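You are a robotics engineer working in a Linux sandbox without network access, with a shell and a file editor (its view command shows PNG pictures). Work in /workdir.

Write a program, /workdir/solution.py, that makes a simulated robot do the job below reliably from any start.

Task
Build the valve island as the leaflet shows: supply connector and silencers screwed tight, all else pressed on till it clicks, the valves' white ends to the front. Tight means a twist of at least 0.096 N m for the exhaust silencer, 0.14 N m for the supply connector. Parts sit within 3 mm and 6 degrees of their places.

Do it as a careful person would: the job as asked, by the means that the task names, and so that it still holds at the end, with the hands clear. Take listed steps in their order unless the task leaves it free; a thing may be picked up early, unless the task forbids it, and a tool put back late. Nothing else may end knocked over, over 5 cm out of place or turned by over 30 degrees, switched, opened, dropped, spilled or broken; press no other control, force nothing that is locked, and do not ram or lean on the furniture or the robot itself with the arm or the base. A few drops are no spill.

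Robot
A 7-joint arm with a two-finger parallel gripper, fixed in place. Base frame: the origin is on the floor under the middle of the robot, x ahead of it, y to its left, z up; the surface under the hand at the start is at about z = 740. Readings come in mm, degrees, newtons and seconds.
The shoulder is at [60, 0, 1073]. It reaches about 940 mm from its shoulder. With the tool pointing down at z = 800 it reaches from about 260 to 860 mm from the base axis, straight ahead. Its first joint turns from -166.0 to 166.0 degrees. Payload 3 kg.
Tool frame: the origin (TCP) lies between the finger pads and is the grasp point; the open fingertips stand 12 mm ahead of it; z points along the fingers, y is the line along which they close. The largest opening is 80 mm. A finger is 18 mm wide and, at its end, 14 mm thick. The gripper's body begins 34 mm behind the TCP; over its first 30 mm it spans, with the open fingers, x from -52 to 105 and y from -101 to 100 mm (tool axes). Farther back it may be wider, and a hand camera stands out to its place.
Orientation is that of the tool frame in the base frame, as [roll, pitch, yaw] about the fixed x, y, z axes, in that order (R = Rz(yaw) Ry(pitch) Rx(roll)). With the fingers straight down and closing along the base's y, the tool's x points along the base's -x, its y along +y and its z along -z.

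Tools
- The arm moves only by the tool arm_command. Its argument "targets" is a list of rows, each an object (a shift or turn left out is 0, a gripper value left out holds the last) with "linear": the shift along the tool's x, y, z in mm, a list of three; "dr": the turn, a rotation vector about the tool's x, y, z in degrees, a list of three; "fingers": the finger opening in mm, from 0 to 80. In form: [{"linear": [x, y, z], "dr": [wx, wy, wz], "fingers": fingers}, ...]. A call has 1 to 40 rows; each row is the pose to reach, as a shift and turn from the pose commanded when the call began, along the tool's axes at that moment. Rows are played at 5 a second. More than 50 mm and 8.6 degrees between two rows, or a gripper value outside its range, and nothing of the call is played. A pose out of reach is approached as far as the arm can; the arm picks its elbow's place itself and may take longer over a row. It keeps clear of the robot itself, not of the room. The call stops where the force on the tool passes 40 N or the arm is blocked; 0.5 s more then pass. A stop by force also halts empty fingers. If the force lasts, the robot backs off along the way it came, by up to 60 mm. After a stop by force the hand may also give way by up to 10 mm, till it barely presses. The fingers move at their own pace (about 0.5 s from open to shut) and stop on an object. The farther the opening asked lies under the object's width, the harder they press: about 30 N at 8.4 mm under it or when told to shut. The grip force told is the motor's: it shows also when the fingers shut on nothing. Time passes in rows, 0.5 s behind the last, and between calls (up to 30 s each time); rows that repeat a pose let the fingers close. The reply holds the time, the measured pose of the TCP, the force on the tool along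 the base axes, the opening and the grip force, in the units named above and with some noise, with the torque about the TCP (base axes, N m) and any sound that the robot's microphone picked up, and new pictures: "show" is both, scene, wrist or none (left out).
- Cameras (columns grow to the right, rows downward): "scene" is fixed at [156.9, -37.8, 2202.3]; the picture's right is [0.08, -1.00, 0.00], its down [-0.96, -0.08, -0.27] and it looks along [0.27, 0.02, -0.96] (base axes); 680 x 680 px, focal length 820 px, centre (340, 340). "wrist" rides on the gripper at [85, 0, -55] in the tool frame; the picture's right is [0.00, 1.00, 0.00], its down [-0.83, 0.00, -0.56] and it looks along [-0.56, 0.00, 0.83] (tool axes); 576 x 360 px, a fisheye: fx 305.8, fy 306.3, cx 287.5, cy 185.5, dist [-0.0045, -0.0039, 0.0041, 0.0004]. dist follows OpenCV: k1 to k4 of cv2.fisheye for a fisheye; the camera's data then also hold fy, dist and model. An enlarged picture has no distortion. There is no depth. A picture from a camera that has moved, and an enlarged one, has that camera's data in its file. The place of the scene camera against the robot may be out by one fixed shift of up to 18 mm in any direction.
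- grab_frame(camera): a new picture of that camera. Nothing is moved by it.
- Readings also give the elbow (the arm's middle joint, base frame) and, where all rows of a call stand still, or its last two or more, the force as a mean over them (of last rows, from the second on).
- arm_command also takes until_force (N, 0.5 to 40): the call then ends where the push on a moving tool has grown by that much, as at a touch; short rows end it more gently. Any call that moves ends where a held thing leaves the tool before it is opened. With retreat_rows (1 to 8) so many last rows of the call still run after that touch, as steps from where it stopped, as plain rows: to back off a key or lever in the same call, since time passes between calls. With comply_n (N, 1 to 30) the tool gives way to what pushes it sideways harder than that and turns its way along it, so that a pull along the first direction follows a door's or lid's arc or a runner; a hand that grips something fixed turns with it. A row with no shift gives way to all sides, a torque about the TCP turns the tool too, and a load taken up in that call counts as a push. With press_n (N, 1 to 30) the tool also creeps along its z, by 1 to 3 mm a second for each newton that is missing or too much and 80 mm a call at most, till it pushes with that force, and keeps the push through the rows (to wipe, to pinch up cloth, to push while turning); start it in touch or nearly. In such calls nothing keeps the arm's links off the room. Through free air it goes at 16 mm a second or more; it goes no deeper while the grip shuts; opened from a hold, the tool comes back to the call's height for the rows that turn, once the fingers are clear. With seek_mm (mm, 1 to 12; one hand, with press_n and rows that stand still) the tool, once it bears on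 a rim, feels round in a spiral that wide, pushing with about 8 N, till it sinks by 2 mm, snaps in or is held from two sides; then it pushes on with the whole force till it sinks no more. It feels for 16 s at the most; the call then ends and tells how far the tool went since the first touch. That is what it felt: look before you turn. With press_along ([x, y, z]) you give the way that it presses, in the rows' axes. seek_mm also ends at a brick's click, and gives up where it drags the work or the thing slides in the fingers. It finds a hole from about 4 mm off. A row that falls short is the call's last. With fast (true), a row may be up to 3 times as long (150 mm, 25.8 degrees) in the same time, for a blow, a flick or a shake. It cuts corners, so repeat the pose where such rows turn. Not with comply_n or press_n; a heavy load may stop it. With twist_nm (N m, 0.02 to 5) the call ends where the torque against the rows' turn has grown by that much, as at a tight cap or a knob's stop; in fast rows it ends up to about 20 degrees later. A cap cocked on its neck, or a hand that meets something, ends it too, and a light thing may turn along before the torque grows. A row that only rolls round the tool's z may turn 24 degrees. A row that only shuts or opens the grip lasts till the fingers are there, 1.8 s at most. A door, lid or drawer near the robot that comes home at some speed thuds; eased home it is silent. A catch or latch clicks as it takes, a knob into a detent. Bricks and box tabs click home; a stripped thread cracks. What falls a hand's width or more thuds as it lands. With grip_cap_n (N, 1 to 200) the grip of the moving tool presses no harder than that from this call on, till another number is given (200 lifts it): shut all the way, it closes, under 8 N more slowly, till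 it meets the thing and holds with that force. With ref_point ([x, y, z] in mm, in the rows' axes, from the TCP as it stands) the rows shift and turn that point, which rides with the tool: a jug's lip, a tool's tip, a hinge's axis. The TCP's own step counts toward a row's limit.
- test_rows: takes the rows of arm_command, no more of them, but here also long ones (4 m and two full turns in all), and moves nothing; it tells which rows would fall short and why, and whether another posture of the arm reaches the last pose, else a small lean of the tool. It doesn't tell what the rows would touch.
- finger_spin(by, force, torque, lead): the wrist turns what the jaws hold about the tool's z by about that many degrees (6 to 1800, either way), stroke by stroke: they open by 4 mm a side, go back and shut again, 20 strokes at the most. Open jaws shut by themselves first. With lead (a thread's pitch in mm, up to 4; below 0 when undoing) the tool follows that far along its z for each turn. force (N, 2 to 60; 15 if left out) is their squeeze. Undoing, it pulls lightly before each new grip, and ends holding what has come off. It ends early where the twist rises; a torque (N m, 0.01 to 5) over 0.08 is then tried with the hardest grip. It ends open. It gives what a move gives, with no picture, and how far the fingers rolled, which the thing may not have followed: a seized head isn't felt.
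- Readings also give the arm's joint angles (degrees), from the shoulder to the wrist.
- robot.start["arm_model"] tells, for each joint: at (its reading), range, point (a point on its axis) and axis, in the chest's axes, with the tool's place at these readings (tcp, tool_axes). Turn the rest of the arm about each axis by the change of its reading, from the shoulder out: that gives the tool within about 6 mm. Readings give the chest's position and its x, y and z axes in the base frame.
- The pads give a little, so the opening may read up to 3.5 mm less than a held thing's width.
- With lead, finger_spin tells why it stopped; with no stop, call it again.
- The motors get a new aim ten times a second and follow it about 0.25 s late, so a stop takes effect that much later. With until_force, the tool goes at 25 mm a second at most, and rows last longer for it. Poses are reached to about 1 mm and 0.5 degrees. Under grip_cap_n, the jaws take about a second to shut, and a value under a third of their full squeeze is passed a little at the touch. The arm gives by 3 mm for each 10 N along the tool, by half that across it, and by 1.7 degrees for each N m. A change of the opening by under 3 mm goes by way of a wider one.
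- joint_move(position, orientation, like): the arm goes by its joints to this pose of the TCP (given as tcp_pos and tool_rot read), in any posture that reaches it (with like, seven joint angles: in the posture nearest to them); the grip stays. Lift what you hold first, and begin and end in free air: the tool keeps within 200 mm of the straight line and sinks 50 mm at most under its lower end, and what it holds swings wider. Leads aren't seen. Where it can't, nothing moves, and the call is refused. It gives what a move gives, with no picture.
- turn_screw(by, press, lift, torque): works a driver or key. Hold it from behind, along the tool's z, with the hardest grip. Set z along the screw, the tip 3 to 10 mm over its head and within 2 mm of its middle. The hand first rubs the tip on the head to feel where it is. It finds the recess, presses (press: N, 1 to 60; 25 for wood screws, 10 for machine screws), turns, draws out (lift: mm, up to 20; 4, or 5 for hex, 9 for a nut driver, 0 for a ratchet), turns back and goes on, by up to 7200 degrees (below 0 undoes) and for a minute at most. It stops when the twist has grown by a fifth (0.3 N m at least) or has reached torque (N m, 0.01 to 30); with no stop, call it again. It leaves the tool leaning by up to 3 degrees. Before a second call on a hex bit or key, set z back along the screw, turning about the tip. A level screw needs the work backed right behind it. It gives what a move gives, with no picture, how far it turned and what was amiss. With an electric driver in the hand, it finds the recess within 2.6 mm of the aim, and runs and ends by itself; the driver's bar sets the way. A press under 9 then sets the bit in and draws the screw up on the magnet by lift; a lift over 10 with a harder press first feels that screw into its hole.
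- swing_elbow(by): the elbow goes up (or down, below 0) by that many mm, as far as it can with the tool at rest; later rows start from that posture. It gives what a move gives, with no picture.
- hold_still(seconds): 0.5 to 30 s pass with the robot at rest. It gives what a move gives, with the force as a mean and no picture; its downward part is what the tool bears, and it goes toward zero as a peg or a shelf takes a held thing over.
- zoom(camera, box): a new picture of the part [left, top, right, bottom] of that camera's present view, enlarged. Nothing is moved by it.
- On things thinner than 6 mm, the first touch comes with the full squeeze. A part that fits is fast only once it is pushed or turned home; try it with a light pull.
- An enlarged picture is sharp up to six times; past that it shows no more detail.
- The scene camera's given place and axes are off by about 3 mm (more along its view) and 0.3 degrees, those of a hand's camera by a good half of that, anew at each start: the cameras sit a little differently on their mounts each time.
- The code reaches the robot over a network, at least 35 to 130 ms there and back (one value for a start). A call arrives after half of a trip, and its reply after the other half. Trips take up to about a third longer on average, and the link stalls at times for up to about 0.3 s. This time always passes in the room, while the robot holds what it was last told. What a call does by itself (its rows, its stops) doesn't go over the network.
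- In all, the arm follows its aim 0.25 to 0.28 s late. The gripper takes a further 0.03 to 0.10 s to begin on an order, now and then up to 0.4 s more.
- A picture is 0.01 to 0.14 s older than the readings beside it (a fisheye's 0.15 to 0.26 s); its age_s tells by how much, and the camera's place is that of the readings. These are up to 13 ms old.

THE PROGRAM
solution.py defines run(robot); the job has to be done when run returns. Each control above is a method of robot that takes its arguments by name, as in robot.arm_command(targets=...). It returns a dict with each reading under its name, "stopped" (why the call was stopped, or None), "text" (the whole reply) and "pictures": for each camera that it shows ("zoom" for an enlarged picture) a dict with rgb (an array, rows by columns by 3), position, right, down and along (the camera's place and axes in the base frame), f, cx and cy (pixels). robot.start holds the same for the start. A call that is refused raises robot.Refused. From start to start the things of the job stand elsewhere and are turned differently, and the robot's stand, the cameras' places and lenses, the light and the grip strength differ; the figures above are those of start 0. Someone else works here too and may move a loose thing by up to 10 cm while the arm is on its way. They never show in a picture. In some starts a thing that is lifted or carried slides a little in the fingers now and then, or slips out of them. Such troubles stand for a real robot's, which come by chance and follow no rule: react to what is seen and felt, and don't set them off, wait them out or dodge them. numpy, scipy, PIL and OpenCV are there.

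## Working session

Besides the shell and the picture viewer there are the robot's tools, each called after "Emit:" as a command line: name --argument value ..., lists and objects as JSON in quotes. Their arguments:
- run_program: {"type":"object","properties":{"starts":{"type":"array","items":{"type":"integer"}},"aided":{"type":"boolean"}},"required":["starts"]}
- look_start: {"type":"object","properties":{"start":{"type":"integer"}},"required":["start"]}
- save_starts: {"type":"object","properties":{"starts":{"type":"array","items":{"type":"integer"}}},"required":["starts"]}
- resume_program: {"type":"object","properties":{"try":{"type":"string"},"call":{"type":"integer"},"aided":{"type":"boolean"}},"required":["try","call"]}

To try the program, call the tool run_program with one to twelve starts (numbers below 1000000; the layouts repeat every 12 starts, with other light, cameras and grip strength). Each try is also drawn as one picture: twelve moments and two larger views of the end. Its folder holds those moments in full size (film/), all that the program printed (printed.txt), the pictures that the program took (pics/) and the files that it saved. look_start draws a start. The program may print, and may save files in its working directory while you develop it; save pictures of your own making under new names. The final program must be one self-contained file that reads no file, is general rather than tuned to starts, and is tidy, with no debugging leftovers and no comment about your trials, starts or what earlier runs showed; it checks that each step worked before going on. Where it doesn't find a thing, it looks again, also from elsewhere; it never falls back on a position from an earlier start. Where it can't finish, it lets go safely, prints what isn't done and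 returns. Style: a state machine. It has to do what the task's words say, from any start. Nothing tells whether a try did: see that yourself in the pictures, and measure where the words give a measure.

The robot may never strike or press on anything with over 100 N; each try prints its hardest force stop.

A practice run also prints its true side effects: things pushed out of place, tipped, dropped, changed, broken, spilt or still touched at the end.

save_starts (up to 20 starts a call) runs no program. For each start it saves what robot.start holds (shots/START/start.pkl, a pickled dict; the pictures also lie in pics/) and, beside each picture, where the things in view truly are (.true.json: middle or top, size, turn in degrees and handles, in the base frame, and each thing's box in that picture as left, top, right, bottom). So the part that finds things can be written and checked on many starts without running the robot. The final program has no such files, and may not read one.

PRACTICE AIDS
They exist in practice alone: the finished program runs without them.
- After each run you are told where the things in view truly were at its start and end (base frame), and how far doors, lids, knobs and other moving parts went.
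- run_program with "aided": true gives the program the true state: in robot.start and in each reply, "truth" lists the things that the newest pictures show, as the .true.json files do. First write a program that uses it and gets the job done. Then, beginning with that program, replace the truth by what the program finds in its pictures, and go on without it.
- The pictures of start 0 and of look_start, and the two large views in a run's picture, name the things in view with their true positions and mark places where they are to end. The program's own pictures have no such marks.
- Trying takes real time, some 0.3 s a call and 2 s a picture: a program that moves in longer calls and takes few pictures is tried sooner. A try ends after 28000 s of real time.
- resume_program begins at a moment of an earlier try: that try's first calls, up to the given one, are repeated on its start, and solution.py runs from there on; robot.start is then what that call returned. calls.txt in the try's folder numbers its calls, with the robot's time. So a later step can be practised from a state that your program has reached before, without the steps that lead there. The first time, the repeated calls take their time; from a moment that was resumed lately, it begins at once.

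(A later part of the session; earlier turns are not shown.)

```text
                                                                                                                                                                                                                                                                                                                                                                                                                                                                                                                                                                                                                                                                                                                                                                                                                                                                                                                                                                                                                                                                                                                                                                                                                                                                                                                                                                                                                                                                                                                                                                                                                                                                                                                                                                                                                                                                                                                                                                                                                                                                                                                                                                                                                                                                                                                                                                                                                           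                                                                     
real 1591 sim 1113 done 16 clicks 13 tries [1, 1, 1, 2, 1, 1, 1, 1, 2, 1, 1, 1, 1, 1, 1, 1]

start 117: the program ran to its end; ended at 1143 s after 514 calls; force stops 0; side effects: none; picture: runs/029_start117/film.png
truly, at the start (base frame, mm): double valve middle [350.0, 681.0, 764.0], turned -61.0 degrees; single valve middle [188.0, 699.0, 756.0], turned -127.0 degrees; blanking cover middle [431.0, 660.0, 754.0], turned 86.0 degrees; single valve middle [391.0, 608.0, 761.0], turned -61.0 degrees; double valve middle [370.0, 645.0, 764.0], turned 119.0 degrees; solenoid coil middle [478.0, 365.0, 757.0], turned 82.0 degrees; hose fitting middle [721.0, 341.0, 755.0], turned 105.0 degrees; solenoid coil middle [401.0, 394.0, 757.0], turned -168.0 degrees; hose fitting middle [559.0, 559.0, 755.0], turned 93.0 degrees; solenoid coil middle [317.0, 467.0, 757.0], turned -71.0 degrees; hose fitting middle [720.0, 429.0, 755.0], turned 140.0 degrees; solenoid coil middle [680.0, 478.0, 757.0], turned -78.0 degrees; hose fitting middle [804.0, 329.0, 755.0], turned 106.0 degrees; exhaust silencer middle [646.0, 253.0, 762.0], turned 85.0 degrees; exhaust silencer middle [746.0, 148.0, 771.0], turned -69.0 degrees; supply connector middle [852.0, 32.0, 752.0], turned -23.0 degrees
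truly, at the end (base frame, mm): double valve middle [611.0, 359.0, 789.0], turned -45.0 degrees; single valve middle [587.0, 383.0, 786.0], turned -45.0 degrees; blanking cover middle [563.0, 408.0, 779.0], turned -45.0 degrees; single valve middle [539.0, 432.0, 786.0], turned -44.0 degrees; double valve middle [515.0, 456.0, 789.0], turned -45.0 degrees; solenoid coil middle [543.0, 484.0, 787.0], turned 135.0 degrees; hose fitting middle [558.0, 354.0, 776.0], turned 147.0 degrees; solenoid coil middle [615.0, 412.0, 787.0], turned 135.0 degrees; hose fitting middle [486.0, 427.0, 776.0], turned 63.0 degrees; solenoid coil middle [639.0, 388.0, 787.0], turned -45.0 degrees; hose fitting middle [510.0, 403.0, 776.0], turned 124.0 degrees; solenoid coil middle [567.0, 460.0, 787.0], turned -45.0 degrees; hose fitting middle [582.0, 330.0, 776.0], turned 148.0 degrees; exhaust silencer middle [670.0, 343.0, 784.0], turned 11.0 degrees; exhaust silencer middle [629.0, 301.0, 784.0], turned -57.0 degrees; supply connector middle [476.0, 494.0, 780.0], turned -165.0 degrees
lt.



                                                                                                                                                                                                                                                                                                                                                                                                                                                                                                                                                                                                                                                                                                                                                                                                                                                                                                                                                                                                                                                                                                                                                                                                                                                                                                                                                     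                                                                                                                                                                                                                                                                                                                                                                                                                                                                                                                                                                                                                                                                                                                                                                                                                                                                                                                                                                                                                                                                                                                                           
real 1684 sim 1143 done 16 clicks 13 tries [2, 1, 1, 1, 1, 1, 1, 1, 1, 1, 1, 1, 1, 1, 1, 2]

start 118: the program ran to its end; ended at 1107 s after 503 calls; force stops 0; side effects: none; picture: runs/029_start118/film.png
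truly, at the start (base frame, mm): double valve middle [232.0, 714.0, 764.0], turned -45.0 degrees; single valve middle [203.0, 743.0, 761.0], turned 135.0 degrees; blanking cover middle [336.0, 560.0, 752.0], turned -31.0 degrees; single valve middle [292.0, 654.0, 761.0], turned -45.0 degrees; double valve middle [262.0, 684.0, 764.0], turned 135.0 degrees; solenoid coil middle [541.0, 574.0, 757.0], turned -139.0 degrees; hose fitting middle [435.0, 399.0, 755.0], turned 30.0 degrees; solenoid coil middle [369.0, 773.0, 757.0], turned -93.0 degrees; hose fitting middle [594.0, 220.0, 755.0], turned 172.0 degrees; solenoid coil middle [481.0, 697.0, 757.0], turned -65.0 degrees; hose fitting middle [572.0, 171.0, 755.0], turned -117.0 degrees; solenoid coil middle [193.0, 572.0, 757.0], turned 59.0 degrees; hose fitting middle [741.0, 394.0, 755.0], turned 41.0 degrees; exhaust silencer middle [683.0, 358.0, 771.0], turned -45.0 degrees; exhaust silencer middle [725.0, 315.0, 771.0], turned -45.0 degrees; supply connector middle [635.0, 167.0, 760.0], turned 53.0 degrees
truly, at the end (base frame, mm): double valve middle [540.0, 430.0, 789.0], turned -45.0 degrees; single valve middle [516.0, 454.0, 786.0], turned -45.0 degrees; blanking cover middle [492.0, 478.0, 779.0], turned -45.0 degrees; single valve middle [468.0, 502.0, 786.0], turned -45.0 degrees; double valve middle [444.0, 526.0, 789.0], turned -45.0 degrees; solenoid coil middle [472.0, 555.0, 787.0], turned 135.0 degrees; hose fitting middle [415.0, 497.0, 776.0], turned 12.0 degrees; solenoid coil middle [544.0, 482.0, 787.0], turned 135.0 degrees; hose fitting middle [439.0, 473.0, 776.0], turned 171.0 degrees; solenoid coil middle [496.0, 531.0, 787.0], turned -44.0 degrees; hose fitting middle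 [511.0, 401.0, 776.0], turned -119.0 degrees; solenoid coil middle [568.0, 458.0, 787.0], turned -45.0 degrees; hose fitting middle [487.0, 425.0, 776.0], turned 42.0 degrees; exhaust silencer middle [599.0, 413.0, 784.0], turned -42.0 degrees; exhaust silencer middle [558.0, 372.0, 784.0], turned -42.0 degrees; supply connector middle [406.0, 564.0, 780.0], turned 100.0 degrees
lt.



                                                                                                                                                                                                                                                                                                                                                                                                                                                                                                                                                                                                                                                                                                                                                                                                                                                                                                                                                                                                                                                                                                                                                                                                                                                                                                                                                                                                                                                                                                                                                                                                                                                                                                                                                                                                                                                                                                                                                                                                                                                                                          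                                                                                                                                                                                                                                                                                                                                                                                                      
real 1572 sim 1107 done 16 clicks 13 tries [1, 1, 1, 1, 1, 1, 1, 2, 1, 1, 2, 1, 1, 1, 1, 1]

start 119: the program ran to its end; ended at 1087 s after 505 calls; force stops 0; side effects: none; picture: runs/029_start119/film.png
truly, at the start (base frame, mm): double valve middle [120.0, 667.0, 764.0], turned -18.0 degrees; single valve middle [80.0, 680.0, 761.0], turned 162.0 degrees; blanking cover middle [459.0, 609.0, 749.0], turned -2.0 degrees; single valve middle [248.0, 632.0, 761.0], turned -48.0 degrees; double valve middle [151.0, 639.0, 766.0], turned 166.0 degrees; solenoid coil middle [272.0, 803.0, 757.0], turned -170.0 degrees; hose fitting middle [524.0, 288.0, 755.0], turned 105.0 degrees; solenoid coil middle [431.0, 673.0, 757.0], turned -14.0 degrees; hose fitting middle [461.0, 290.0, 755.0], turned -108.0 degrees; solenoid coil middle [280.0, 462.0, 757.0], turned -74.0 degrees; hose fitting middle [525.0, 545.0, 755.0], turned -92.0 degrees; solenoid coil middle [394.0, 339.0, 757.0], turned 126.0 degrees; hose fitting middle [281.0, 334.0, 755.0], turned 47.0 degrees; exhaust silencer middle [634.0, 450.0, 762.0], turned -36.0 degrees; exhaust silencer middle [700.0, 292.0, 771.0], turned -47.0 degrees; supply connector middle [741.0, 248.0, 768.0], turned -47.0 degrees
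truly, at the end (base frame, mm): double valve middle [469.0, 430.0, 789.0], turned -45.0 degrees; single valve middle [445.0, 454.0, 786.0], turned -45.0 degrees; blanking cover middle [421.0, 478.0, 779.0], turned -45.0 degrees; single valve middle [397.0, 502.0, 786.0], turned -45.0 degrees; double valve middle [373.0, 526.0, 789.0], turned -45.0 degrees; solenoid coil middle [498.0, 458.0, 787.0], turned 135.0 degrees; hose fitting middle [440.0, 401.0, 776.0], turned 92.0 degrees; solenoid coil middle [401.0, 555.0, 787.0], turned -45.0 degrees; hose fitting middle [416.0, 425.0, 776.0], turned -124.0 degrees; solenoid coil middle [425.0, 530.0, 787.0], turned -45.0 degrees; hose fitting middle [368.0, 473.0, 776.0], turned -95.0 degrees; solenoid coil middle [474.0, 482.0, 787.0], turned 135.0 degrees; hose fitting middle [344.0, 497.0, 776.0], turned 17.0 degrees; exhaust silencer middle [529.0, 413.0, 784.0], turned -20.0 degrees; exhaust silencer middle [488.0, 372.0, 784.0], turned -10.0 degrees; supply connector middle [335.0, 564.0, 780.0], turned 37.0 degrees
lt.



                                                                                                                                                                                                                                                                                                                                                                                                                                                                                                                                                                                                                                                                                                                                                                                                                                                                                                                                                                                                                                                                                                                                                                                                                                                                                                                                                      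                                                                                                                                                                                                                                                                                                                                                                                                                                                                                                                                                                                                                                                                                                                                                                                                                                                                                                                                                                                                                                                                                                                                          
real 1555 sim 1087 done 16 clicks 13 tries [1, 1, 1, 1, 1, 1, 2, 1, 1, 1, 1, 1, 1, 1, 1, 1]

start 120: the program ran to its end; ended at 1111 s after 518 calls; force stops 0; side effects: none; picture: runs/029_start120/film.png
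truly, at the start (base frame, mm): double valve middle [569.0, 340.0, 764.0], turned -90.0 degrees; single valve middle [569.0, 382.0, 761.0], turned 90.0 degrees; blanking cover middle [635.0, 501.0, 749.0], turned -101.0 degrees; single valve middle [569.0, 256.0, 761.0], turned -90.0 degrees; double valve middle [569.0, 298.0, 764.0], turned 90.0 degrees; solenoid coil middle [790.0, 355.0, 757.0], turned -60.0 degrees; hose fitting middle [735.0, -387.0, 755.0], turned 63.0 degrees; solenoid coil middle [514.0, 96.0, 757.0], turned 28.0 degrees; hose fitting middle [706.0, -323.0, 755.0], turned -131.0 degrees; solenoid coil middle [477.0, 160.0, 757.0], turned -6.0 degrees; hose fitting middle [736.0, -262.0, 755.0], turned -33.0 degrees; solenoid coil middle [484.0, -84.0, 757.0], turned -1.0 degrees; hose fitting middle [686.0, -31.0, 755.0], turned 142.0 degrees; exhaust silencer middle [555.0, -221.0, 771.0], turned -70.0 degrees; exhaust silencer middle [576.0, -277.0, 771.0], turned -70.0 degrees; supply connector middle [611.0, -485.0, 760.0], turned -3.0 degrees
truly, at the end (base frame, mm): double valve middle [586.0, -78.0, 789.0], turned -89.0 degrees; single valve middle [586.0, -44.0, 786.0], turned -90.0 degrees; blanking cover middle [586.0, -10.0, 779.0], turned -90.0 degrees; single valve middle [586.0, 24.0, 786.0], turned -90.0 degrees; double valve middle [586.0, 58.0, 789.0], turned -89.0 degrees; solenoid coil middle [626.0, -78.0, 787.0], turned -89.0 degrees; hose fitting middle [545.0, -78.0, 776.0], turned 77.0 degrees; solenoid coil middle [626.0, 58.0, 787.0], turned -90.0 degrees; hose fitting middle [545.0, -44.0, 776.0], turned -127.0 degrees; solenoid coil middle [626.0, -44.0, 787.0], turned -90.0 degrees; hose fitting middle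 [545.0, 24.0, 776.0], turned -34.0 degrees; solenoid coil middle [626.0, 24.0, 787.0], turned -90.0 degrees; hose fitting middle [545.0, 58.0, 776.0], turned 143.0 degrees; exhaust silencer middle [616.0, -132.0, 784.0], turned 154.0 degrees; exhaust silencer middle [558.0, -132.0, 784.0], turned 149.0 degrees; supply connector middle [586.0, 112.0, 780.0], turned 64.0 degrees
lt.



                                                                                                                                                                                                                                                                                                                                                                                                                                                                                                                                                                                                                                                                                                                                                                                                                                                                                                                                                                                                                                                                                                                                                                                                                                                                                                                                                                                                                                                                                                                                                                                                                                                                                                                                                                                                                                                                                                                                                                                                                                                                                            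                                                                                                                                                                                                                                                                                                                                                                                                    
real 1625 sim 1111 done 16 clicks 13 tries [1, 1, 1, 1, 1, 1, 1, 1, 2, 1, 1, 2, 1, 1, 1, 1]

start 121: the program ran to its end; ended at 1064 s after 493 calls; force stops 0; side effects: none; picture: runs/029_start121/film.png
truly, at the start (base frame, mm): double valve middle [608.0, 427.0, 764.0], turned -89.0 degrees; single valve middle [589.0, 484.0, 763.0], turned 148.0 degrees; blanking cover middle [457.0, 296.0, 749.0], turned 47.0 degrees; single valve middle [621.0, 310.0, 761.0], turned -98.0 degrees; double valve middle [609.0, 385.0, 764.0], turned 91.0 degrees; solenoid coil middle [715.0, 169.0, 757.0], turned 63.0 degrees; hose fitting middle [501.0, -111.0, 755.0], turned 112.0 degrees; solenoid coil middle [347.0, 58.0, 757.0], turned -118.0 degrees; hose fitting middle [498.0, 46.0, 755.0], turned -146.0 degrees; solenoid coil middle [327.0, 291.0, 757.0], turned 36.0 degrees; hose fitting middle [512.0, -176.0, 755.0], turned 109.0 degrees; solenoid coil middle [705.0, 83.0, 757.0], turned -127.0 degrees; hose fitting middle [602.0, -397.0, 755.0], turned -48.0 degrees; exhaust silencer middle [598.0, -120.0, 767.0], turned 142.0 degrees; exhaust silencer middle [613.0, -248.0, 771.0], turned -90.0 degrees; supply connector middle [613.0, -308.0, 768.0], turned -90.0 degrees
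truly, at the end (base frame, mm): double valve middle [586.0, -28.0, 789.0], turned -90.0 degrees; single valve middle [586.0, 6.0, 786.0], turned -90.0 degrees; blanking cover middle [586.0, 40.0, 779.0], turned -91.0 degrees; single valve middle [586.0, 74.0, 786.0], turned -90.0 degrees; double valve middle [586.0, 108.0, 789.0], turned -91.0 degrees; solenoid coil middle [626.0, 74.0, 787.0], turned 90.0 degrees; hose fitting middle [545.0, 74.0, 776.0], turned 112.0 degrees; solenoid coil middle [626.0, 6.0, 787.0], turned -90.0 degrees; hose fitting middle [545.0, 108.0, 776.0], turned -162.0 degrees; solenoid coil middle [626.0, -28.0, 787.0], turned -90.0 degrees; hose fitting middle [545.0, 6.0, 776.0], turned 109.0 degrees; solenoid coil middle [626.0, 108.0, 787.0], turned 89.0 degrees; hose fitting middle [545.0, -28.0, 776.0], turned -33.0 degrees; exhaust silencer middle [616.0, -82.0, 784.0], turned 48.0 degrees; exhaust silencer middle [558.0, -82.0, 784.0], turned -90.0 degrees; supply connector middle [586.0, 162.0, 780.0], turned -61.0 degrees
lt.



                                                                                                                                                                                                                                                                                                                                                                                                                                                                                                                                                                                                                                                                                                                                                                                                                                                                                                                                                                                                                                                                                                                                                                                                                                                                                                                                                                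                                                                                                                                                                                                                                                                                                                                                                                                                                                                                                                                                                                                                                                                                                                                                                                                                                                                                                                                                                                                                                                                                                                                
real 1533 sim 1064 done 16 clicks 13 tries [1, 1, 1, 2, 1, 1, 1, 1, 1, 1, 1, 1, 1, 1, 1, 1]

start 122: the program ran to its end; ended at 1115 s after 495 calls; force stops 0; side effects: none; picture: runs/029_start122/film.png
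truly, at the start (base frame, mm): double valve middle [226.0, 767.0, 764.0], turned 168.0 degrees; single valve middle [60.0, 772.0, 756.0], turned -81.0 degrees; blanking cover middle [387.0, 633.0, 749.0], turned -35.0 degrees; single valve middle [301.0, 680.0, 761.0], turned -47.0 degrees; double valve middle [273.0, 711.0, 764.0], turned 133.0 degrees; solenoid coil middle [149.0, 704.0, 757.0], turned 133.0 degrees; hose fitting middle [572.0, 211.0, 755.0], turned 99.0 degrees; solenoid coil middle [217.0, 608.0, 757.0], turned -55.0 degrees; hose fitting middle [785.0, 339.0, 755.0], turned -100.0 degrees; solenoid coil middle [510.0, 578.0, 757.0], turned -28.0 degrees; hose fitting middle [668.0, 435.0, 755.0], turned -164.0 degrees; solenoid coil middle [414.0, 364.0, 757.0], turned 142.0 degrees; hose fitting middle [849.0, 257.0, 755.0], turned 56.0 degrees; exhaust silencer middle [672.0, 336.0, 771.0], turned -45.0 degrees; exhaust silencer middle [715.0, 294.0, 771.0], turned -45.0 degrees; supply connector middle [757.0, 251.0, 768.0], turned -45.0 degrees
truly, at the end (base frame, mm): double valve middle [540.0, 430.0, 789.0], turned -45.0 degrees; single valve middle [516.0, 454.0, 786.0], turned -45.0 degrees; blanking cover middle [492.0, 478.0, 779.0], turned -45.0 degrees; single valve middle [468.0, 502.0, 786.0], turned -45.0 degrees; double valve middle [444.0, 526.0, 789.0], turned -44.0 degrees; solenoid coil middle [568.0, 458.0, 787.0], turned 135.0 degrees; hose fitting middle [439.0, 473.0, 776.0], turned 98.0 degrees; solenoid coil middle [544.0, 482.0, 787.0], turned -45.0 degrees; hose fitting middle [487.0, 425.0, 776.0], turned -87.0 degrees; solenoid coil middle [472.0, 555.0, 787.0], turned -45.0 degrees; hose fitting middle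 [415.0, 497.0, 776.0], turned -166.0 degrees; solenoid coil middle [496.0, 531.0, 787.0], turned 135.0 degrees; hose fitting middle [511.0, 401.0, 776.0], turned 84.0 degrees; exhaust silencer middle [599.0, 413.0, 784.0], turned -44.0 degrees; exhaust silencer middle [558.0, 372.0, 784.0], turned -43.0 degrees; supply connector middle [406.0, 564.0, 780.0], turned -162.0 degrees
lt.



                                                                                                                                                                                                                                                                                                                                                                                                                                                                                                                                                                                                                                                                                                                                                                                                                                                                                                                                                                                                                                                                                                                                                                                                                                                                                                                                                                                                                                                                                                                                                                                                                                                                                                                                                                                                                                                                                                                                                                                                                                                                                         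                                                                                                                                                                                                                                                                                                                                                                                                       
real 1592 sim 1114 done 16 clicks 13 tries [1, 1, 1, 1, 1, 1, 1, 1, 1, 1, 1, 1, 1, 1, 1, 1]

start 123: the program ran to its end; ended at 1114 s after 511 calls; force stops 0; side effects: none; picture: runs/029_start123/film.png
truly, at the start (base frame, mm): double valve middle [249.0, 706.0, 764.0], turned -45.0 degrees; single valve middle [208.0, 746.0, 761.0], turned 135.0 degrees; blanking cover middle [289.0, 483.0, 749.0], turned 145.0 degrees; single valve middle [308.0, 647.0, 761.0], turned -45.0 degrees; double valve middle [279.0, 677.0, 764.0], turned 135.0 degrees; solenoid coil middle [604.0, 608.0, 757.0], turned 34.0 degrees; hose fitting middle [639.0, 182.0, 755.0], turned 75.0 degrees; solenoid coil middle [532.0, 651.0, 757.0], turned -174.0 degrees; hose fitting middle [770.0, 333.0, 755.0], turned -156.0 degrees; solenoid coil middle [355.0, 334.0, 757.0], turned -61.0 degrees; hose fitting middle [434.0, 373.0, 755.0], turned 31.0 degrees; solenoid coil middle [464.0, 627.0, 757.0], turned 24.0 degrees; hose fitting middle [775.0, 58.0, 755.0], turned -59.0 degrees; exhaust silencer middle [708.0, 301.0, 771.0], turned -45.0 degrees; exhaust silencer middle [750.0, 258.0, 771.0], turned -45.0 degrees; supply connector middle [793.0, 216.0, 768.0], turned -45.0 degrees
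truly, at the end (base frame, mm): double valve middle [576.0, 395.0, 789.0], turned -45.0 degrees; single valve middle [552.0, 419.0, 786.0], turned -45.0 degrees; blanking cover middle [528.0, 443.0, 779.0], turned -45.0 degrees; single valve middle [503.0, 467.0, 786.0], turned -45.0 degrees; double valve middle [479.0, 491.0, 789.0], turned -45.0 degrees; solenoid coil middle [532.0, 495.0, 787.0], turned -45.0 degrees; hose fitting middle [474.0, 438.0, 776.0], turned 77.0 degrees; solenoid coil middle [580.0, 447.0, 787.0], turned 135.0 degrees; hose fitting middle [523.0, 390.0, 776.0], turned -157.0 degrees; solenoid coil middle [604.0, 423.0, 787.0], turned -45.0 degrees; hose fitting middle [450.0, 462.0, 776.0], turned 16.0 degrees; solenoid coil middle [508.0, 519.0, 787.0], turned -45.0 degrees; hose fitting middle [547.0, 366.0, 776.0], turned -40.0 degrees; exhaust silencer middle [635.0, 378.0, 784.0], turned -43.0 degrees; exhaust silencer middle [594.0, 337.0, 784.0], turned -33.0 degrees; supply connector middle [441.0, 529.0, 780.0], turned -16.0 degrees
lt.



                                                                                                                                                                                                                                                                                                                                                                                                                                                                                                                                                                                                                                                                                                                                                                                                                                                                                                                                                                                                                                                                                                                                                                                                                                                                                                                                                     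                                                                                                                                                                                                                                                                                                                                                                                                                                                                                                                                                                                                                                                                                                                                                                                                                                                                                                                                                                                                                                                                                                                                           
real 1531 sim 1114 done 16 clicks 13 tries [1, 1, 1, 3, 1, 1, 1, 1, 1, 2, 1, 1, 1, 1, 1, 1]
```

```bash
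cd /workdir; grep -n "===" runs/029_start115/printed.txt | cut -c1-140; grep -c FELLSHORT runs/029_*/printed.txt; grep -h "failed" runs/029_*/printed.txt | head
```

```text
7:    48 next_step -> examine (0.0s #14) === supply connector the supply port try 1 J[61.0, 38.0, -10.0, 106.0, 10.0, 37.0, 1.0]
33:   163 next_step -> examine (0.0s #28) === supply connector the supply port try 4 J[46.0, 21.0, 5.0, 107.0, -12.0, 63.0, -33.0]
60:   355 next_step -> examine (0.0s #38) === exhaust silencer the rear exhaust port try 1 J[62.0, 37.0, -8.0, 104.0, 8.0, 39.0, 73.0]
79:   517 next_step -> examine (0.0s #44) === exhaust silencer the front exhaust port try 1 J[30.0, 42.0, 4.0, 93.0, -3.0, 46.0, 23.0]
98:   680 next_step -> examine (0.0s #50) === blanking cover station 3 try 1 J[28.0, 34.0, 5.0, 109.0, -4.0, 38.0, 23.0]
110:   712 next_step -> examine (0.0s #56) === single valve station 2 try 1 J[5.0, 47.0, 43.0, 103.0, -42.0, 48.0, -156.0]
122:   747 next_step -> examine (0.0s #62) === single valve station 4 try 1 J[32.0, 36.0, 16.0, 105.0, -14.0, 41.0, 10.0]
134:   782 next_step -> examine (0.0s #68) === double valve station 1 try 1 J[42.0, 36.0, -2.0, 105.0, 2.0, 40.0, 84.0]
146:   819 next_step -> examine (0.0s #74) === double valve station 5 try 1 J[52.0, 35.0, -2.0, 106.0, 2.0, 39.0, 93.0]
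158:   852 next_step -> examine (0.0s #80) === solenoid coil station 1 try 1 J[10.0, 40.0, 30.0, 103.0, -27.0, 44.0, -81.0]
170:   886 next_step -> examine (0.0s #86) === solenoid coil station 2 try 1 J[37.0, 41.0, 14.0, 95.0, -13.0, 45.0, 12.0]
180:   912 next_step -> examine (0.0s #92) === solenoid coil station 2 try 2 J[35.0, 16.0, 24.0, 116.0, -18.0, 62.0, -28.0]
212:  1010 next_step -> feel_top (0.0s #107) === solenoid coil station 2 try 4 J[47.0, 41.0, -0.0, 95.0, 1.0, 44.0, 1.0]
216:  1021 next_step -> feel_top (0.0s #107) === solenoid coil station 1 try 1 J[46.0, 40.0, 0.0, 95.0, 0.0, 45.0, 2.0]
220:  1031 next_step -> examine (0.0s #107) === solenoid coil station 4 try 1 J[48.0, 40.0, 1.0, 95.0, -1.0, 45.0, 5.0]
232:  1064 next_step -> examine (0.0s #113) === solenoid coil station 5 try 1 J[45.0, 41.0, -5.0, 94.0, 5.0, 45.0, -7.0]
242:  1100 next_step -> examine (0.0s #119) === solenoid coil station 5 try 2 J[65.0, 52.0, 12.0, 56.0, -18.0, 85.0, -34.0]
246:  1106 next_step -> examine (0.0s #121) === solenoid coil station 5 try 3 J[64.0, 56.0, 8.0, 66.0, -9.0, 48.0, 4.0]
251:  1110 next_step -> examine (0.0s #123) === solenoid coil station 5 try 4 J[56.0, 63.0, 17.0, 55.0, -10.0, 55.0, -31.0]
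256:  1117 next_step -> examine (0.0s #125) === solenoid coil station 5 try 5 J[63.0, 56.0, 9.0, 66.0, -10.0, 48.0, 5.0]
261:  1123 next_step -> examine (0.0s #127) === solenoid coil station 5 try 6 J[63.0, 57.0, 9.0, 65.0, -10.0, 49.0, 4.0]
266:  1128 next_step -> examine (0.0s #129) === solenoid coil station 5 try 7 J[55.0, 63.0, 18.0, 55.0, -11.0, 55.0, -31.0]
271:  1135 next_step -> examine (0.0s #131) === solenoid coil station 5 try 8 J[63.0, 57.0, 10.0, 65.0, -11.0, 48.0, 5.0]
276:  1140 next_step -> examine (0.0s #133) === solenoid coil station 5 try 9 J[55.0, 63.0, 18.0, 54.0, -12.0, 55.0, -31.0]
281:  1146 next_step -> examine (0.0s #135) === solenoid coil station 5 try 10 J[55.0, 63.0, 19.0, 55.0, -12.0, 55.0, -30.0]
286:  1154 next_step -> examine (0.0s #137) === solenoid coil station 5 try 11 J[62.0, 56.0, 11.0, 66.0, -12.0, 48.0, 5.0]
291:  1160 next_step -> examine (0.0s #139) === solenoid coil station 5 try 12 J[62.0, 56.0, 11.0, 66.0, -12.0, 47.0, 5.0]
296:  1165 next_step -> examine (0.0s #141) === solenoid coil station 5 try 13 J[55.0, 64.0, 19.0, 54.0, -13.0, 56.0, -30.0]
301:  1172 next_step -> examine (0.0s #143) === solenoid coil station 5 try 14 J[61.0, 56.0, 12.0, 66.0, -12.0, 47.0, 5.0]
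306:  1178 next_step -> examine (0.0s #145) === solenoid coil station 5 try 15 J[62.0, 56.0, 12.0, 66.0, -12.0, 48.0, 6.0]
311:  1183 next_step -> examine (0.0s #147) === solenoid coil station 5 try 16 J[54.0, 63.0, 20.0, 56.0, -14.0, 55.0, -30.0]
316:  1190 next_step -> examine (0.0s #149) === solenoid coil station 5 try 17 J[61.0, 57.0, 12.0, 65.0, -13.0, 48.0, 6.0]
321:  1196 next_step -> examine (0.0s #151) === solenoid coil station 5 try 18 J[61.0, 57.0, 12.0, 66.0, -13.0, 47.0, 6.0]
326:  1201 next_step -> examine (0.0s #153) === solenoid coil station 5 try 19 J[54.0, 63.0, 20.0, 55.0, -14.0, 55.0, -30.0]
331:  1208 next_step -> examine (0.0s #155) === solenoid coil station 5 try 20 J[61.0, 57.0, 13.0, 65.0, -14.0, 48.0, 6.0]
336:  1214 next_step -> examine (0.0s #157) === hose fitting station 1 try 1 J[54.0, 63.0, 20.0, 55.0, -15.0, 55.0, -30.0]
348:  1251 next_step -> examine (0.0s #163) === hose fitting station 2 try 1 J[44.0, 31.0, 6.0, 116.0, -5.0, 34.0, 8.0]
360:  1283 next_step -> examine (0.0s #169) === hose fitting station 4 try 1 J[41.0, 31.0, 6.0, 116.0, -5.0, 33.0, 5.0]
372:  1317 next_step -> examine (0.0s #175) === hose fitting station 5 try 1 J[36.0, 29.0, 4.0, 122.0, -4.0, 18.0, -2.0]
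385:  1352 next_step -> feel_top (0.0s #181) === hose fitting station 5 try 1 J[35.0, 32.0, 2.0, 114.0, -3.0, 34.0, -6.0]
389:  1363 next_step -> feel_top (0.0s #181) === hose fitting station 4 try 1 J[36.0, 30.0, 1.0, 114.0, -2.0, 36.0, -7.0]
runs/029_start112/printed.txt:0
runs/029_start113/printed.txt:0
runs/029_start114/printed.txt:0
runs/029_start115/printed.txt:0
runs/029_start116/printed.txt:0
runs/029_start117/printed.txt:0
runs/029_start118/printed.txt:0
runs/029_start119/printed.txt:0
runs/029_start120/printed.txt:0
runs/029_start121/printed.txt:0
runs/029_start122/printed.txt:0
runs/029_start123/printed.txt:0
```

```bash
cd /workdir; cat dev/src/60_plan.py; sed -n 150,200p dev/src/80_job.py
```

```text
# ---------------------------------------------------------------- planning

ON_A_SIDE = [turn(x=90), turn(x=-90), turn(y=90), turn(y=-90)]


@dataclass
class Grip:
    cost: float
    hold: np.ndarray        # the tool in the part's frame
    width: float            # of the part between the pads
    skew: float             # by how much more it stands out, if it is taken askew
    opening: float = 0.0


@dataclass
class Plan:
    """How a part is taken and where it goes: to its seat, or to a free spot for a new grip."""
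    cost: float
    grip: Grip
    goal: np.ndarray        # the part's pose at the end
    release: float
    seated: bool


def stance(tool, width, spares, obstacles, least):
    """What it costs to stand there with the fingers open round this width, and the best opening for it."""
    span, turned, bend = reach(tool), roll(tool), wrist_bend(tool)
    found = math.inf, width
    if span < REACH and abs(turned - ROLL_MIDDLE) < ROLL_SPAN and bend > -15:
        cost = 0.2 * (max(0, span - 680) + max(0, -bend)) + 0.01 * abs(turned - 20) + 0.06 * angle(tool[:3, 2], -UP)
        for spare in spares:
            gap = clearance(hand(tool, width + spare), obstacles)
            if gap >= least:
                found = min(found, (cost + max(0, 6 - min(gap, spare / 2)), width + spare))
            if gap > spare / 2 or gap < -12:
                break
    return found


def grips(thing, awkward):
    """The ways to grip a part as it lies; the awkward ones are off its middle or askew."""
    kind, upright = thing.kind, thing.tilt < 35
    up = thing.pose[2, :3]
    asides = (-4.5, 0, 4.5) if awkward else (0,)
    skews = (-26, -13, 0, 13, 26) if awkward and (kind.boxy or 35 < thing.tilt < 145) else (0,)
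    offs, lifts = ((-20, -14, -8, -4, 0, 4), (0, 4, 8)) if awkward else ((-8, -4, 0, 4), (0, 3, 6))
    places = list(itertools.product((0, 3, 6), (0,)) if upright else itertools.product(offs, lifts))
    floor = thing.lowest - thing.pose[2, 3]
    for headings, width, breadth in kind.faces:
        if not kind.boxy and 35 < thing.tilt < 145:
            headings, breadth = (bearing(up), bearing(-up)), 0
        face = np.array([[u, 0, z] for u in np.linspace(-breadth, breadth, breadth + 1) for z in np.arange(*kind.flank)])
        for heading, lean in itertools.product(headings, range(-180, 180, 10)):
            attitude = turn(z=heading) @ DOWN @ turn(y=lean)
            if abs(up @ attitude[:3, 1]) > 0.45 or angle(attitude[:3, 2], -up) > (42 if upright else 62):
                continue
            rise = unit(up - attitude[:3, 1] * (up @ attitude[:3, 1]))
            for (off, lift), aside in itertools.product(places, asides):
                height = kind.grip + off if thing.tilt < 145 else off + 8
                tips = 12 * abs(up @ attitude[:3, 2]) + 9 * abs(up @ attitude[:3, 0])
                lift += 0 if upright else max(0, floor + 1.2 + tips - height * up[2])
                hold = placed(attitude, height * UP + lift * rise + aside * np.cross(rise, attitude[:3, 1]))
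                touch = moved(inv(hold) @ turn(z=heading), face)[:, ::2]
                touch = touch[(abs(touch[:, 0]) <= 8.5) & (touch[:, 1] >= -7.5) & (touch[:, 1] <= 11.5)]
                extent = norm(np.ptp(touch, axis=0)) if len(touch) else 0
                cost = 0.3 * abs(off) + 0.5 * max(0, 14 - extent) + 0.03 * abs(lean) + 0.4 * abs(aside)
                for skew in skews if extent >= 7 else ():
                    if not skew or width < 30:
                        slope = math.radians(abs(skew))
                        wider = width / math.cos(slope) + (18 + 2 * abs(aside)) * math.tan(slope) - width
                        about = shift(*kind.centre) @ turn(*up * skew) @ shift(*-kind.centre)
                        yield Grip(cost + 0.3 * abs(skew), about @ hold, width, wider)


def end_grips(thing):
    """The ways to grip a lying part by its two ends, which only serve to get it out of a corner."""
    for way, lean, aside, lift in itertools.product((1, -1), range(-45, 46, 15), (-4.5, 0, 4.5), (0, 3)):
        closing = way * thing.pose[:3, 2]
        tool = tool_at((0, 0, 0), bearing(closing) - 90)
        tool = swing(tool[:3, 1], closing) @ tool
        point = thing.centre + aside * tool[:3, 0]
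        tool = tool @ turn(y=lean)
        point[2] = max(point[2], thing.lowest + 1.2 + 12 * abs(tool[2, 2]) + 9 * abs(tool[2, 0])) + lift
        if abs(closing[2]) < 0.3:
            yield Grip(3 + 0.4 * (abs(aside) + lift), inv(thing.pose) @ placed(tool, point), thing.kind.height, 0)


def seatings(room, thing, seat, picks):
    """The plans that bring the part straight to its seat. What is screwed must be held on the tool's axis."""
    kind, around = thing.kind, room.obstacles(seat[:3, 3], thing)
    fit = [grip for grip in picks if not grip.skew and angle(grip.hold[:3, 2], -UP) < (1 if kind.twist else 31)
           and not (kind.twist and norm(grip.hold[:2, 3]) > 0.5) and thing.tilt < 35]
    for grip in fit[:80]:
        spins = range(0, 360, kind.symmetry) if kind.boxy else np.arange(-90, 91, 30) - split(grip.hold)[1]
        for goal in (seat @ turn(z=spin) for spin in spins):
            strain, release = stance(goal @ grip.hold, grip.width, (12, 8, 5.5, 3.7, 1.7), around, 0.5)
            yield Plan(grip.cost + strain + 0.1 * angle(grip.hold[:3, 2], -UP), grip, goal, release, True)


def rightings(room, thing):
    """The grips of a lying part in which it can be stood on the table."""
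    return [grip for grip in grips(thing, False) if abs(grip.hold[2, 1]) < 0.1 and angle(grip.hold[:3, 2], -UP) < 62
            and clearance(hand(shift(z=room.table) @ grip.hold, 60), [room.top]) > 1.5]


def relays(room, thing, picks, rests):
    """The plans that set the part down on a free spot in one of these attitudes.

    A part laid on its side may be let go just over the table, and lies so that it can be righted."""
    spots = room.free_spots(thing)[:2]
    for rest in rests:
        rest = shift(z=-Thing(thing.kind, rest).lowest) @ rest
        lying = rest[2, 2] < 0.5
        fit = [(grip, max(0, 2 - clearance(hand(shift(z=room.table) @ rest @ grip.hold, 60), [room.top])))
               for grip in picks if abs((rest @ grip.hold)[2, 1]) < 0.1 and angle((rest @ grip.hold)[:3, 2], -UP) < 62]
        fit = [(grip, hover) for grip, hover in fit if hover < (12 if lying else 0.5)][:40]
        onward = rightings(room, Thing(thing.kind, rest)) if fit and lying else []
        for spot, yaw in itertools.product(spots if fit else (), range(-180, 180, 30)):
            around, goal = room.obstacles(spot, thing), placed(room.manifold, spot) @ turn(z=yaw) @ rest
            later = min([40 * lying] + [stance(goal @ grip.hold, grip.width, (16,), around, 1.5)[0] for grip in onward])
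            for grip, hover in fit:
                end = shift(z=hover) @ goal
                strain, release = stance(end @ grip.hold, grip.width + grip.skew, (16,), around, 1.5)
                cost = grip.cost + strain + later + 0.5 * hover + 0.01 * abs(yaw) * thing.kind.boxy
                yield Plan(cost, grip, end, release, False)


def cheapest(options, count, limit=math.inf):
    return sorted((option for option in options if option.cost < limit), key=lambda option: option.cost)[:count]


def open_grips(room, thing, candidates, missed):
    """Those of the grips that the hand can get to, the best first; one like a pick that failed counts as worse."""
    around, picks = room.obstacles(thing.centre, thing), list(candidates)
    for grip in picks:
        tool = thing.pose @ grip.hold
        strain, grip.opening = stance(tool, grip.width + grip.skew, (16, 11, 7), around, 1.5)
        grip.cost += strain + 5 * sum(norm((tool - other)[:3, 3]) < 25 and norm((tool - other)[:3, :3]) < 0.4 for other in missed)
    return cheapest(picks, 1000)


def plans(room, thing, seat, missed=()):
    """Ways to get the part on, the best first: to its seat, else upright to a free spot, else there at all."""
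    for awkward in (False, True):
        picks = open_grips(room, thing, grips(thing, awkward), missed)
        yield from cheapest(seatings(room, thing, seat, picks), 12, 30)
        yield from cheapest(relays(room, thing, picks, [turn()]), 40, 60)
    if thing.tilt > 35:
        picks = cheapest(picks + open_grips(room, thing, end_grips(thing), missed), 1000)
        yield from cheapest(relays(room, thing, picks, ON_A_SIDE), 40)


def drag_stroke(room, thing):
    """How shut fingers can draw the part by its top toward open ground: their first pose and their way, or None."""
    around = room.obstacles(thing.centre, thing)
    beside = [box for box in around if box.corners[:, 2].max() > thing.lowest + 3]
    top = thing.centre + UP * (thing.centre[2] - thing.lowest)
    ways = []
    for heading in range(0, 360, 15):
        way = moved(turn(z=heading), [45, 0, 0])
        gaps = [clearance([bounds(Thing(thing.kind, shift(*way * far) @ thing.pose))], beside) for far in (0, 0.3, 0.6, 1, 2)]
        if min(gaps[:4]) > min(gaps[0], 1) - 3:
            too_far = max(0, norm((top + way - SHOULDER)[:2]) - 680)
            ways.append((min(gaps[3], 25) + 0.5 * min(gaps[4], 25) - 0.3 * too_far, heading, way))
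    best = math.inf, None
    for gain, heading, way in sorted(ways, key=lambda entry: -entry[0])[:8]:
        for side, lean, x, y in itertools.product(range(0, 360, 45), (0, -20, 20), (0, 6), (-6, 0, 6)):
            start = tool_at(top + moved(turn(z=heading), [x, y, 0]), heading + side, lean) @ shift(z=-12)
            start = shift(z=9 * abs(start[2, 0])) @ start
            cost = 0.3 * (x + abs(y)) - gain
            cost += max(stance(shift(*way * far - 2 * UP) @ start, 0, (0,), around, 1)[0] for far in (0, 0.5, 1))
            if cost < best[0]:
                best = cost, (start, way)
    return best[1]


def aimed(point, heading, slope, distance, off=0.0):
    """The tool's pose that sets the camera so far from the point, looking down on it at this angle from the plumb.

    The point then lies by off degrees toward the top of the picture."""
    tool = tool_at((0, 0, 0), heading, 34.2 - slope - off)
    ray = moved(turn(z=heading) @ turn(y=-slope), -UP)
    return placed(tool, point - distance * ray - (tool @ MOUNT)[:3, 3])


def sights(room, thing, distance):
    """The poses from which the hand camera can look at the part, each with its cost and the camera's place."""
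    point = thing.centre
    around, liked = room.obstacles(point, thing), (0, 75, -60)[thing.failures % 3]
    for heading, (slope, off) in itertools.product(range(-90, 181, 30), ((12, 12), (24, 10), (36, 0), (50, -5))):
        tool = aimed(point, bearing(point - SHOULDER) + heading, slope, distance, off)
        if reach(tool) < REACH - 5 and wrist_bend(tool) > -15 and abs(roll(tool) - ROLL_MIDDLE) < ROLL_SPAN \
                and clearance(hand(tool, 80), around) > 20:
            eye = (tool @ MOUNT)[:3, 3]
            hidden = np.mean([any(box.crossed(point + UP * rise, eye) for box in around[1:]) for rise in (-6, 4, 12)])
            yield 10 * hidden + abs(heading - liked) / 60 + abs(slope - 26) / 12, tool, eye


def viewpoints(room, thing, distance=195.0):
    """Two poses from which the hand camera sees the part well, from different sides."""
    pairs = [(a[0] + b[0] + 0.3 * max(0, 24 - angle(a[2] - thing.centre, b[2] - thing.centre)), a[1], b[1])
             for a, b in itertools.combinations(sights(room, thing, distance), 2)]
    if not pairs:
        return viewpoints(room, thing, distance + 40) if distance < 350 else []
    return min(pairs, key=lambda pair: pair[0])[1:]


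def facing(room, thing):
    """A pose from which the hand camera sees the part's mark, or None."""
    point, normal = thing.mark
    options = [(cost, tool) for cost, tool, eye in sights(room, thing, 195.0) if angle(eye - point, normal) < 60]
    return min(options, key=lambda option: option[0])[1] if options else None


def route(room, start, end, opening, held=None):
    """Stops on a clear way: up, across and down, drawn in toward the robot where the leaflet asks for it.

    A part is carried no higher than it needs to be."""
    obstacles, found = room.obstacles(), None
    ways = [(115, 0), (150, 0), (115, 60), (150, 60), (150, 130), (200, 130), (260, 180)]
    if held:
        hang = max(15, *(pose[2, 3] - Thing(held.kind, pose @ held.pose).lowest for pose in (start, end)))
        ways = [(hang + 28, 0)] * int(norm((end - start)[:2, 3]) < 120) + [(hang + 62, 0)] + ways
    for cruise, back in ways:
        first, last = (shift(*way_out(pose) * max(0, room.table + cruise - pose[2, 3])) @ pose for pose in (start, end))
        stops = [first] + [drawn_in(pose, back) if back and reach(pose) > 480 else pose for pose in (first, last)] + [last]
        while max(map(reach, stops)) > REACH + 4:
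            stops = [drawn_in(pose, 5) if reach(pose) > REACH + 4 else pose for pose in stops]
        poses = [pose for a, b in zip(stops, stops[1:]) for pose in between(a, b, 30, 10)]
        gap = min(clearance(hand(pose, opening) + ([bounds(Thing(held.kind, pose @ held.pose))] if held else []), obstacles)
                  for pose in poses)
        if found is None or gap > found[0] + 1:
            found = gap, stops + [end]
        if gap > 10:
            break
    return found[1]
        self.surveys += 1
        if self.table_colour is not None:
            return self.take_stock
        self.table_colour = np.median([view.rgb[100:300].reshape(-1, 3) for view in self.survey_views[:4]], (0, 1))
        self.room.find_leaflet([view.develop(self.table_colour) for view in self.survey_views])
        return self.calibrate

    def calibrate(self):
        """Measures the manifold's pose and the camera's mount: by sight from all sides, the height by a light touch."""
        manifold, views = self.room.manifold, []
        for side, heading, slope in ((-70, 0, 14), (0, 75, 34), (70, 0, 14), (0, 0, 49), (0, -75, 34)):
            pose = aimed(moved(manifold, [0, side, 0]), bearing(manifold[:3, 0]) + heading, slope, 200)
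            if clearance(hand(pose, 80), self.room.obstacles()) > 15:
                self.travel(pose, 80)
                views.append(self.look(manifold[:3, 3], 95))
        views += [view for view in self.survey_views if view.sees(manifold[:3, 3])]
        self.mount, manifold, miss = calibrate(views, manifold)
        if miss > 0.7:
            self.table_colour = None
            return self.find_manifold if self.surveys < 3 else None
        touch = tool_at(moved(manifold, [-5, 97, 12]), bearing(manifold[:3, 0]))
        self.travel(shift(z=25) @ touch, 0)
        if not self.lower(touch, (7,), 3) or not self.arm.move(shift(z=-7) @ touch, 0.7, until_force=3):
            self.arm.play([self.arm.pose] * 5, press_n=3)
            height = self.arm.point[2] - 12
            if abs(height - manifold[2, 3]) < 5:
                self.mount, manifold, _ = calibrate(views, shift(z=height - manifold[2, 3]) @ manifold, felt=True)
        self.rise(30)
        self.room = Room(manifold)
        for view in self.survey_views:
            view.remount(self.mount)
        return self.take_stock

    def take_stock(self):
        room, views = self.room, self.survey_views
        if not room.leaflet and not room.find_leaflet(views) and self.surveys < 3:
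            return self.survey
        room.find_trays(views)
        room.update(views, lost=self.step and self.step.kind)
        self.survey_views = []
        return self.next_step

    # -- one part

    def suspect(self):
        """While a click is missing, the step to press again: those near the last pop first, none over three times."""
        pops = self.arm.pops
        if pops and self.arm.clicks < len(self.pressed):
            pushes = {step: self.pushed.count((step, len(pops))) for step in self.pressed}
            return min((step for step in pushes if pushes[step] < 3), default=None,
                       key=lambda step: norm((step.thing.centre - pops[-1])[:2]) + 45 * pushes[step])
```

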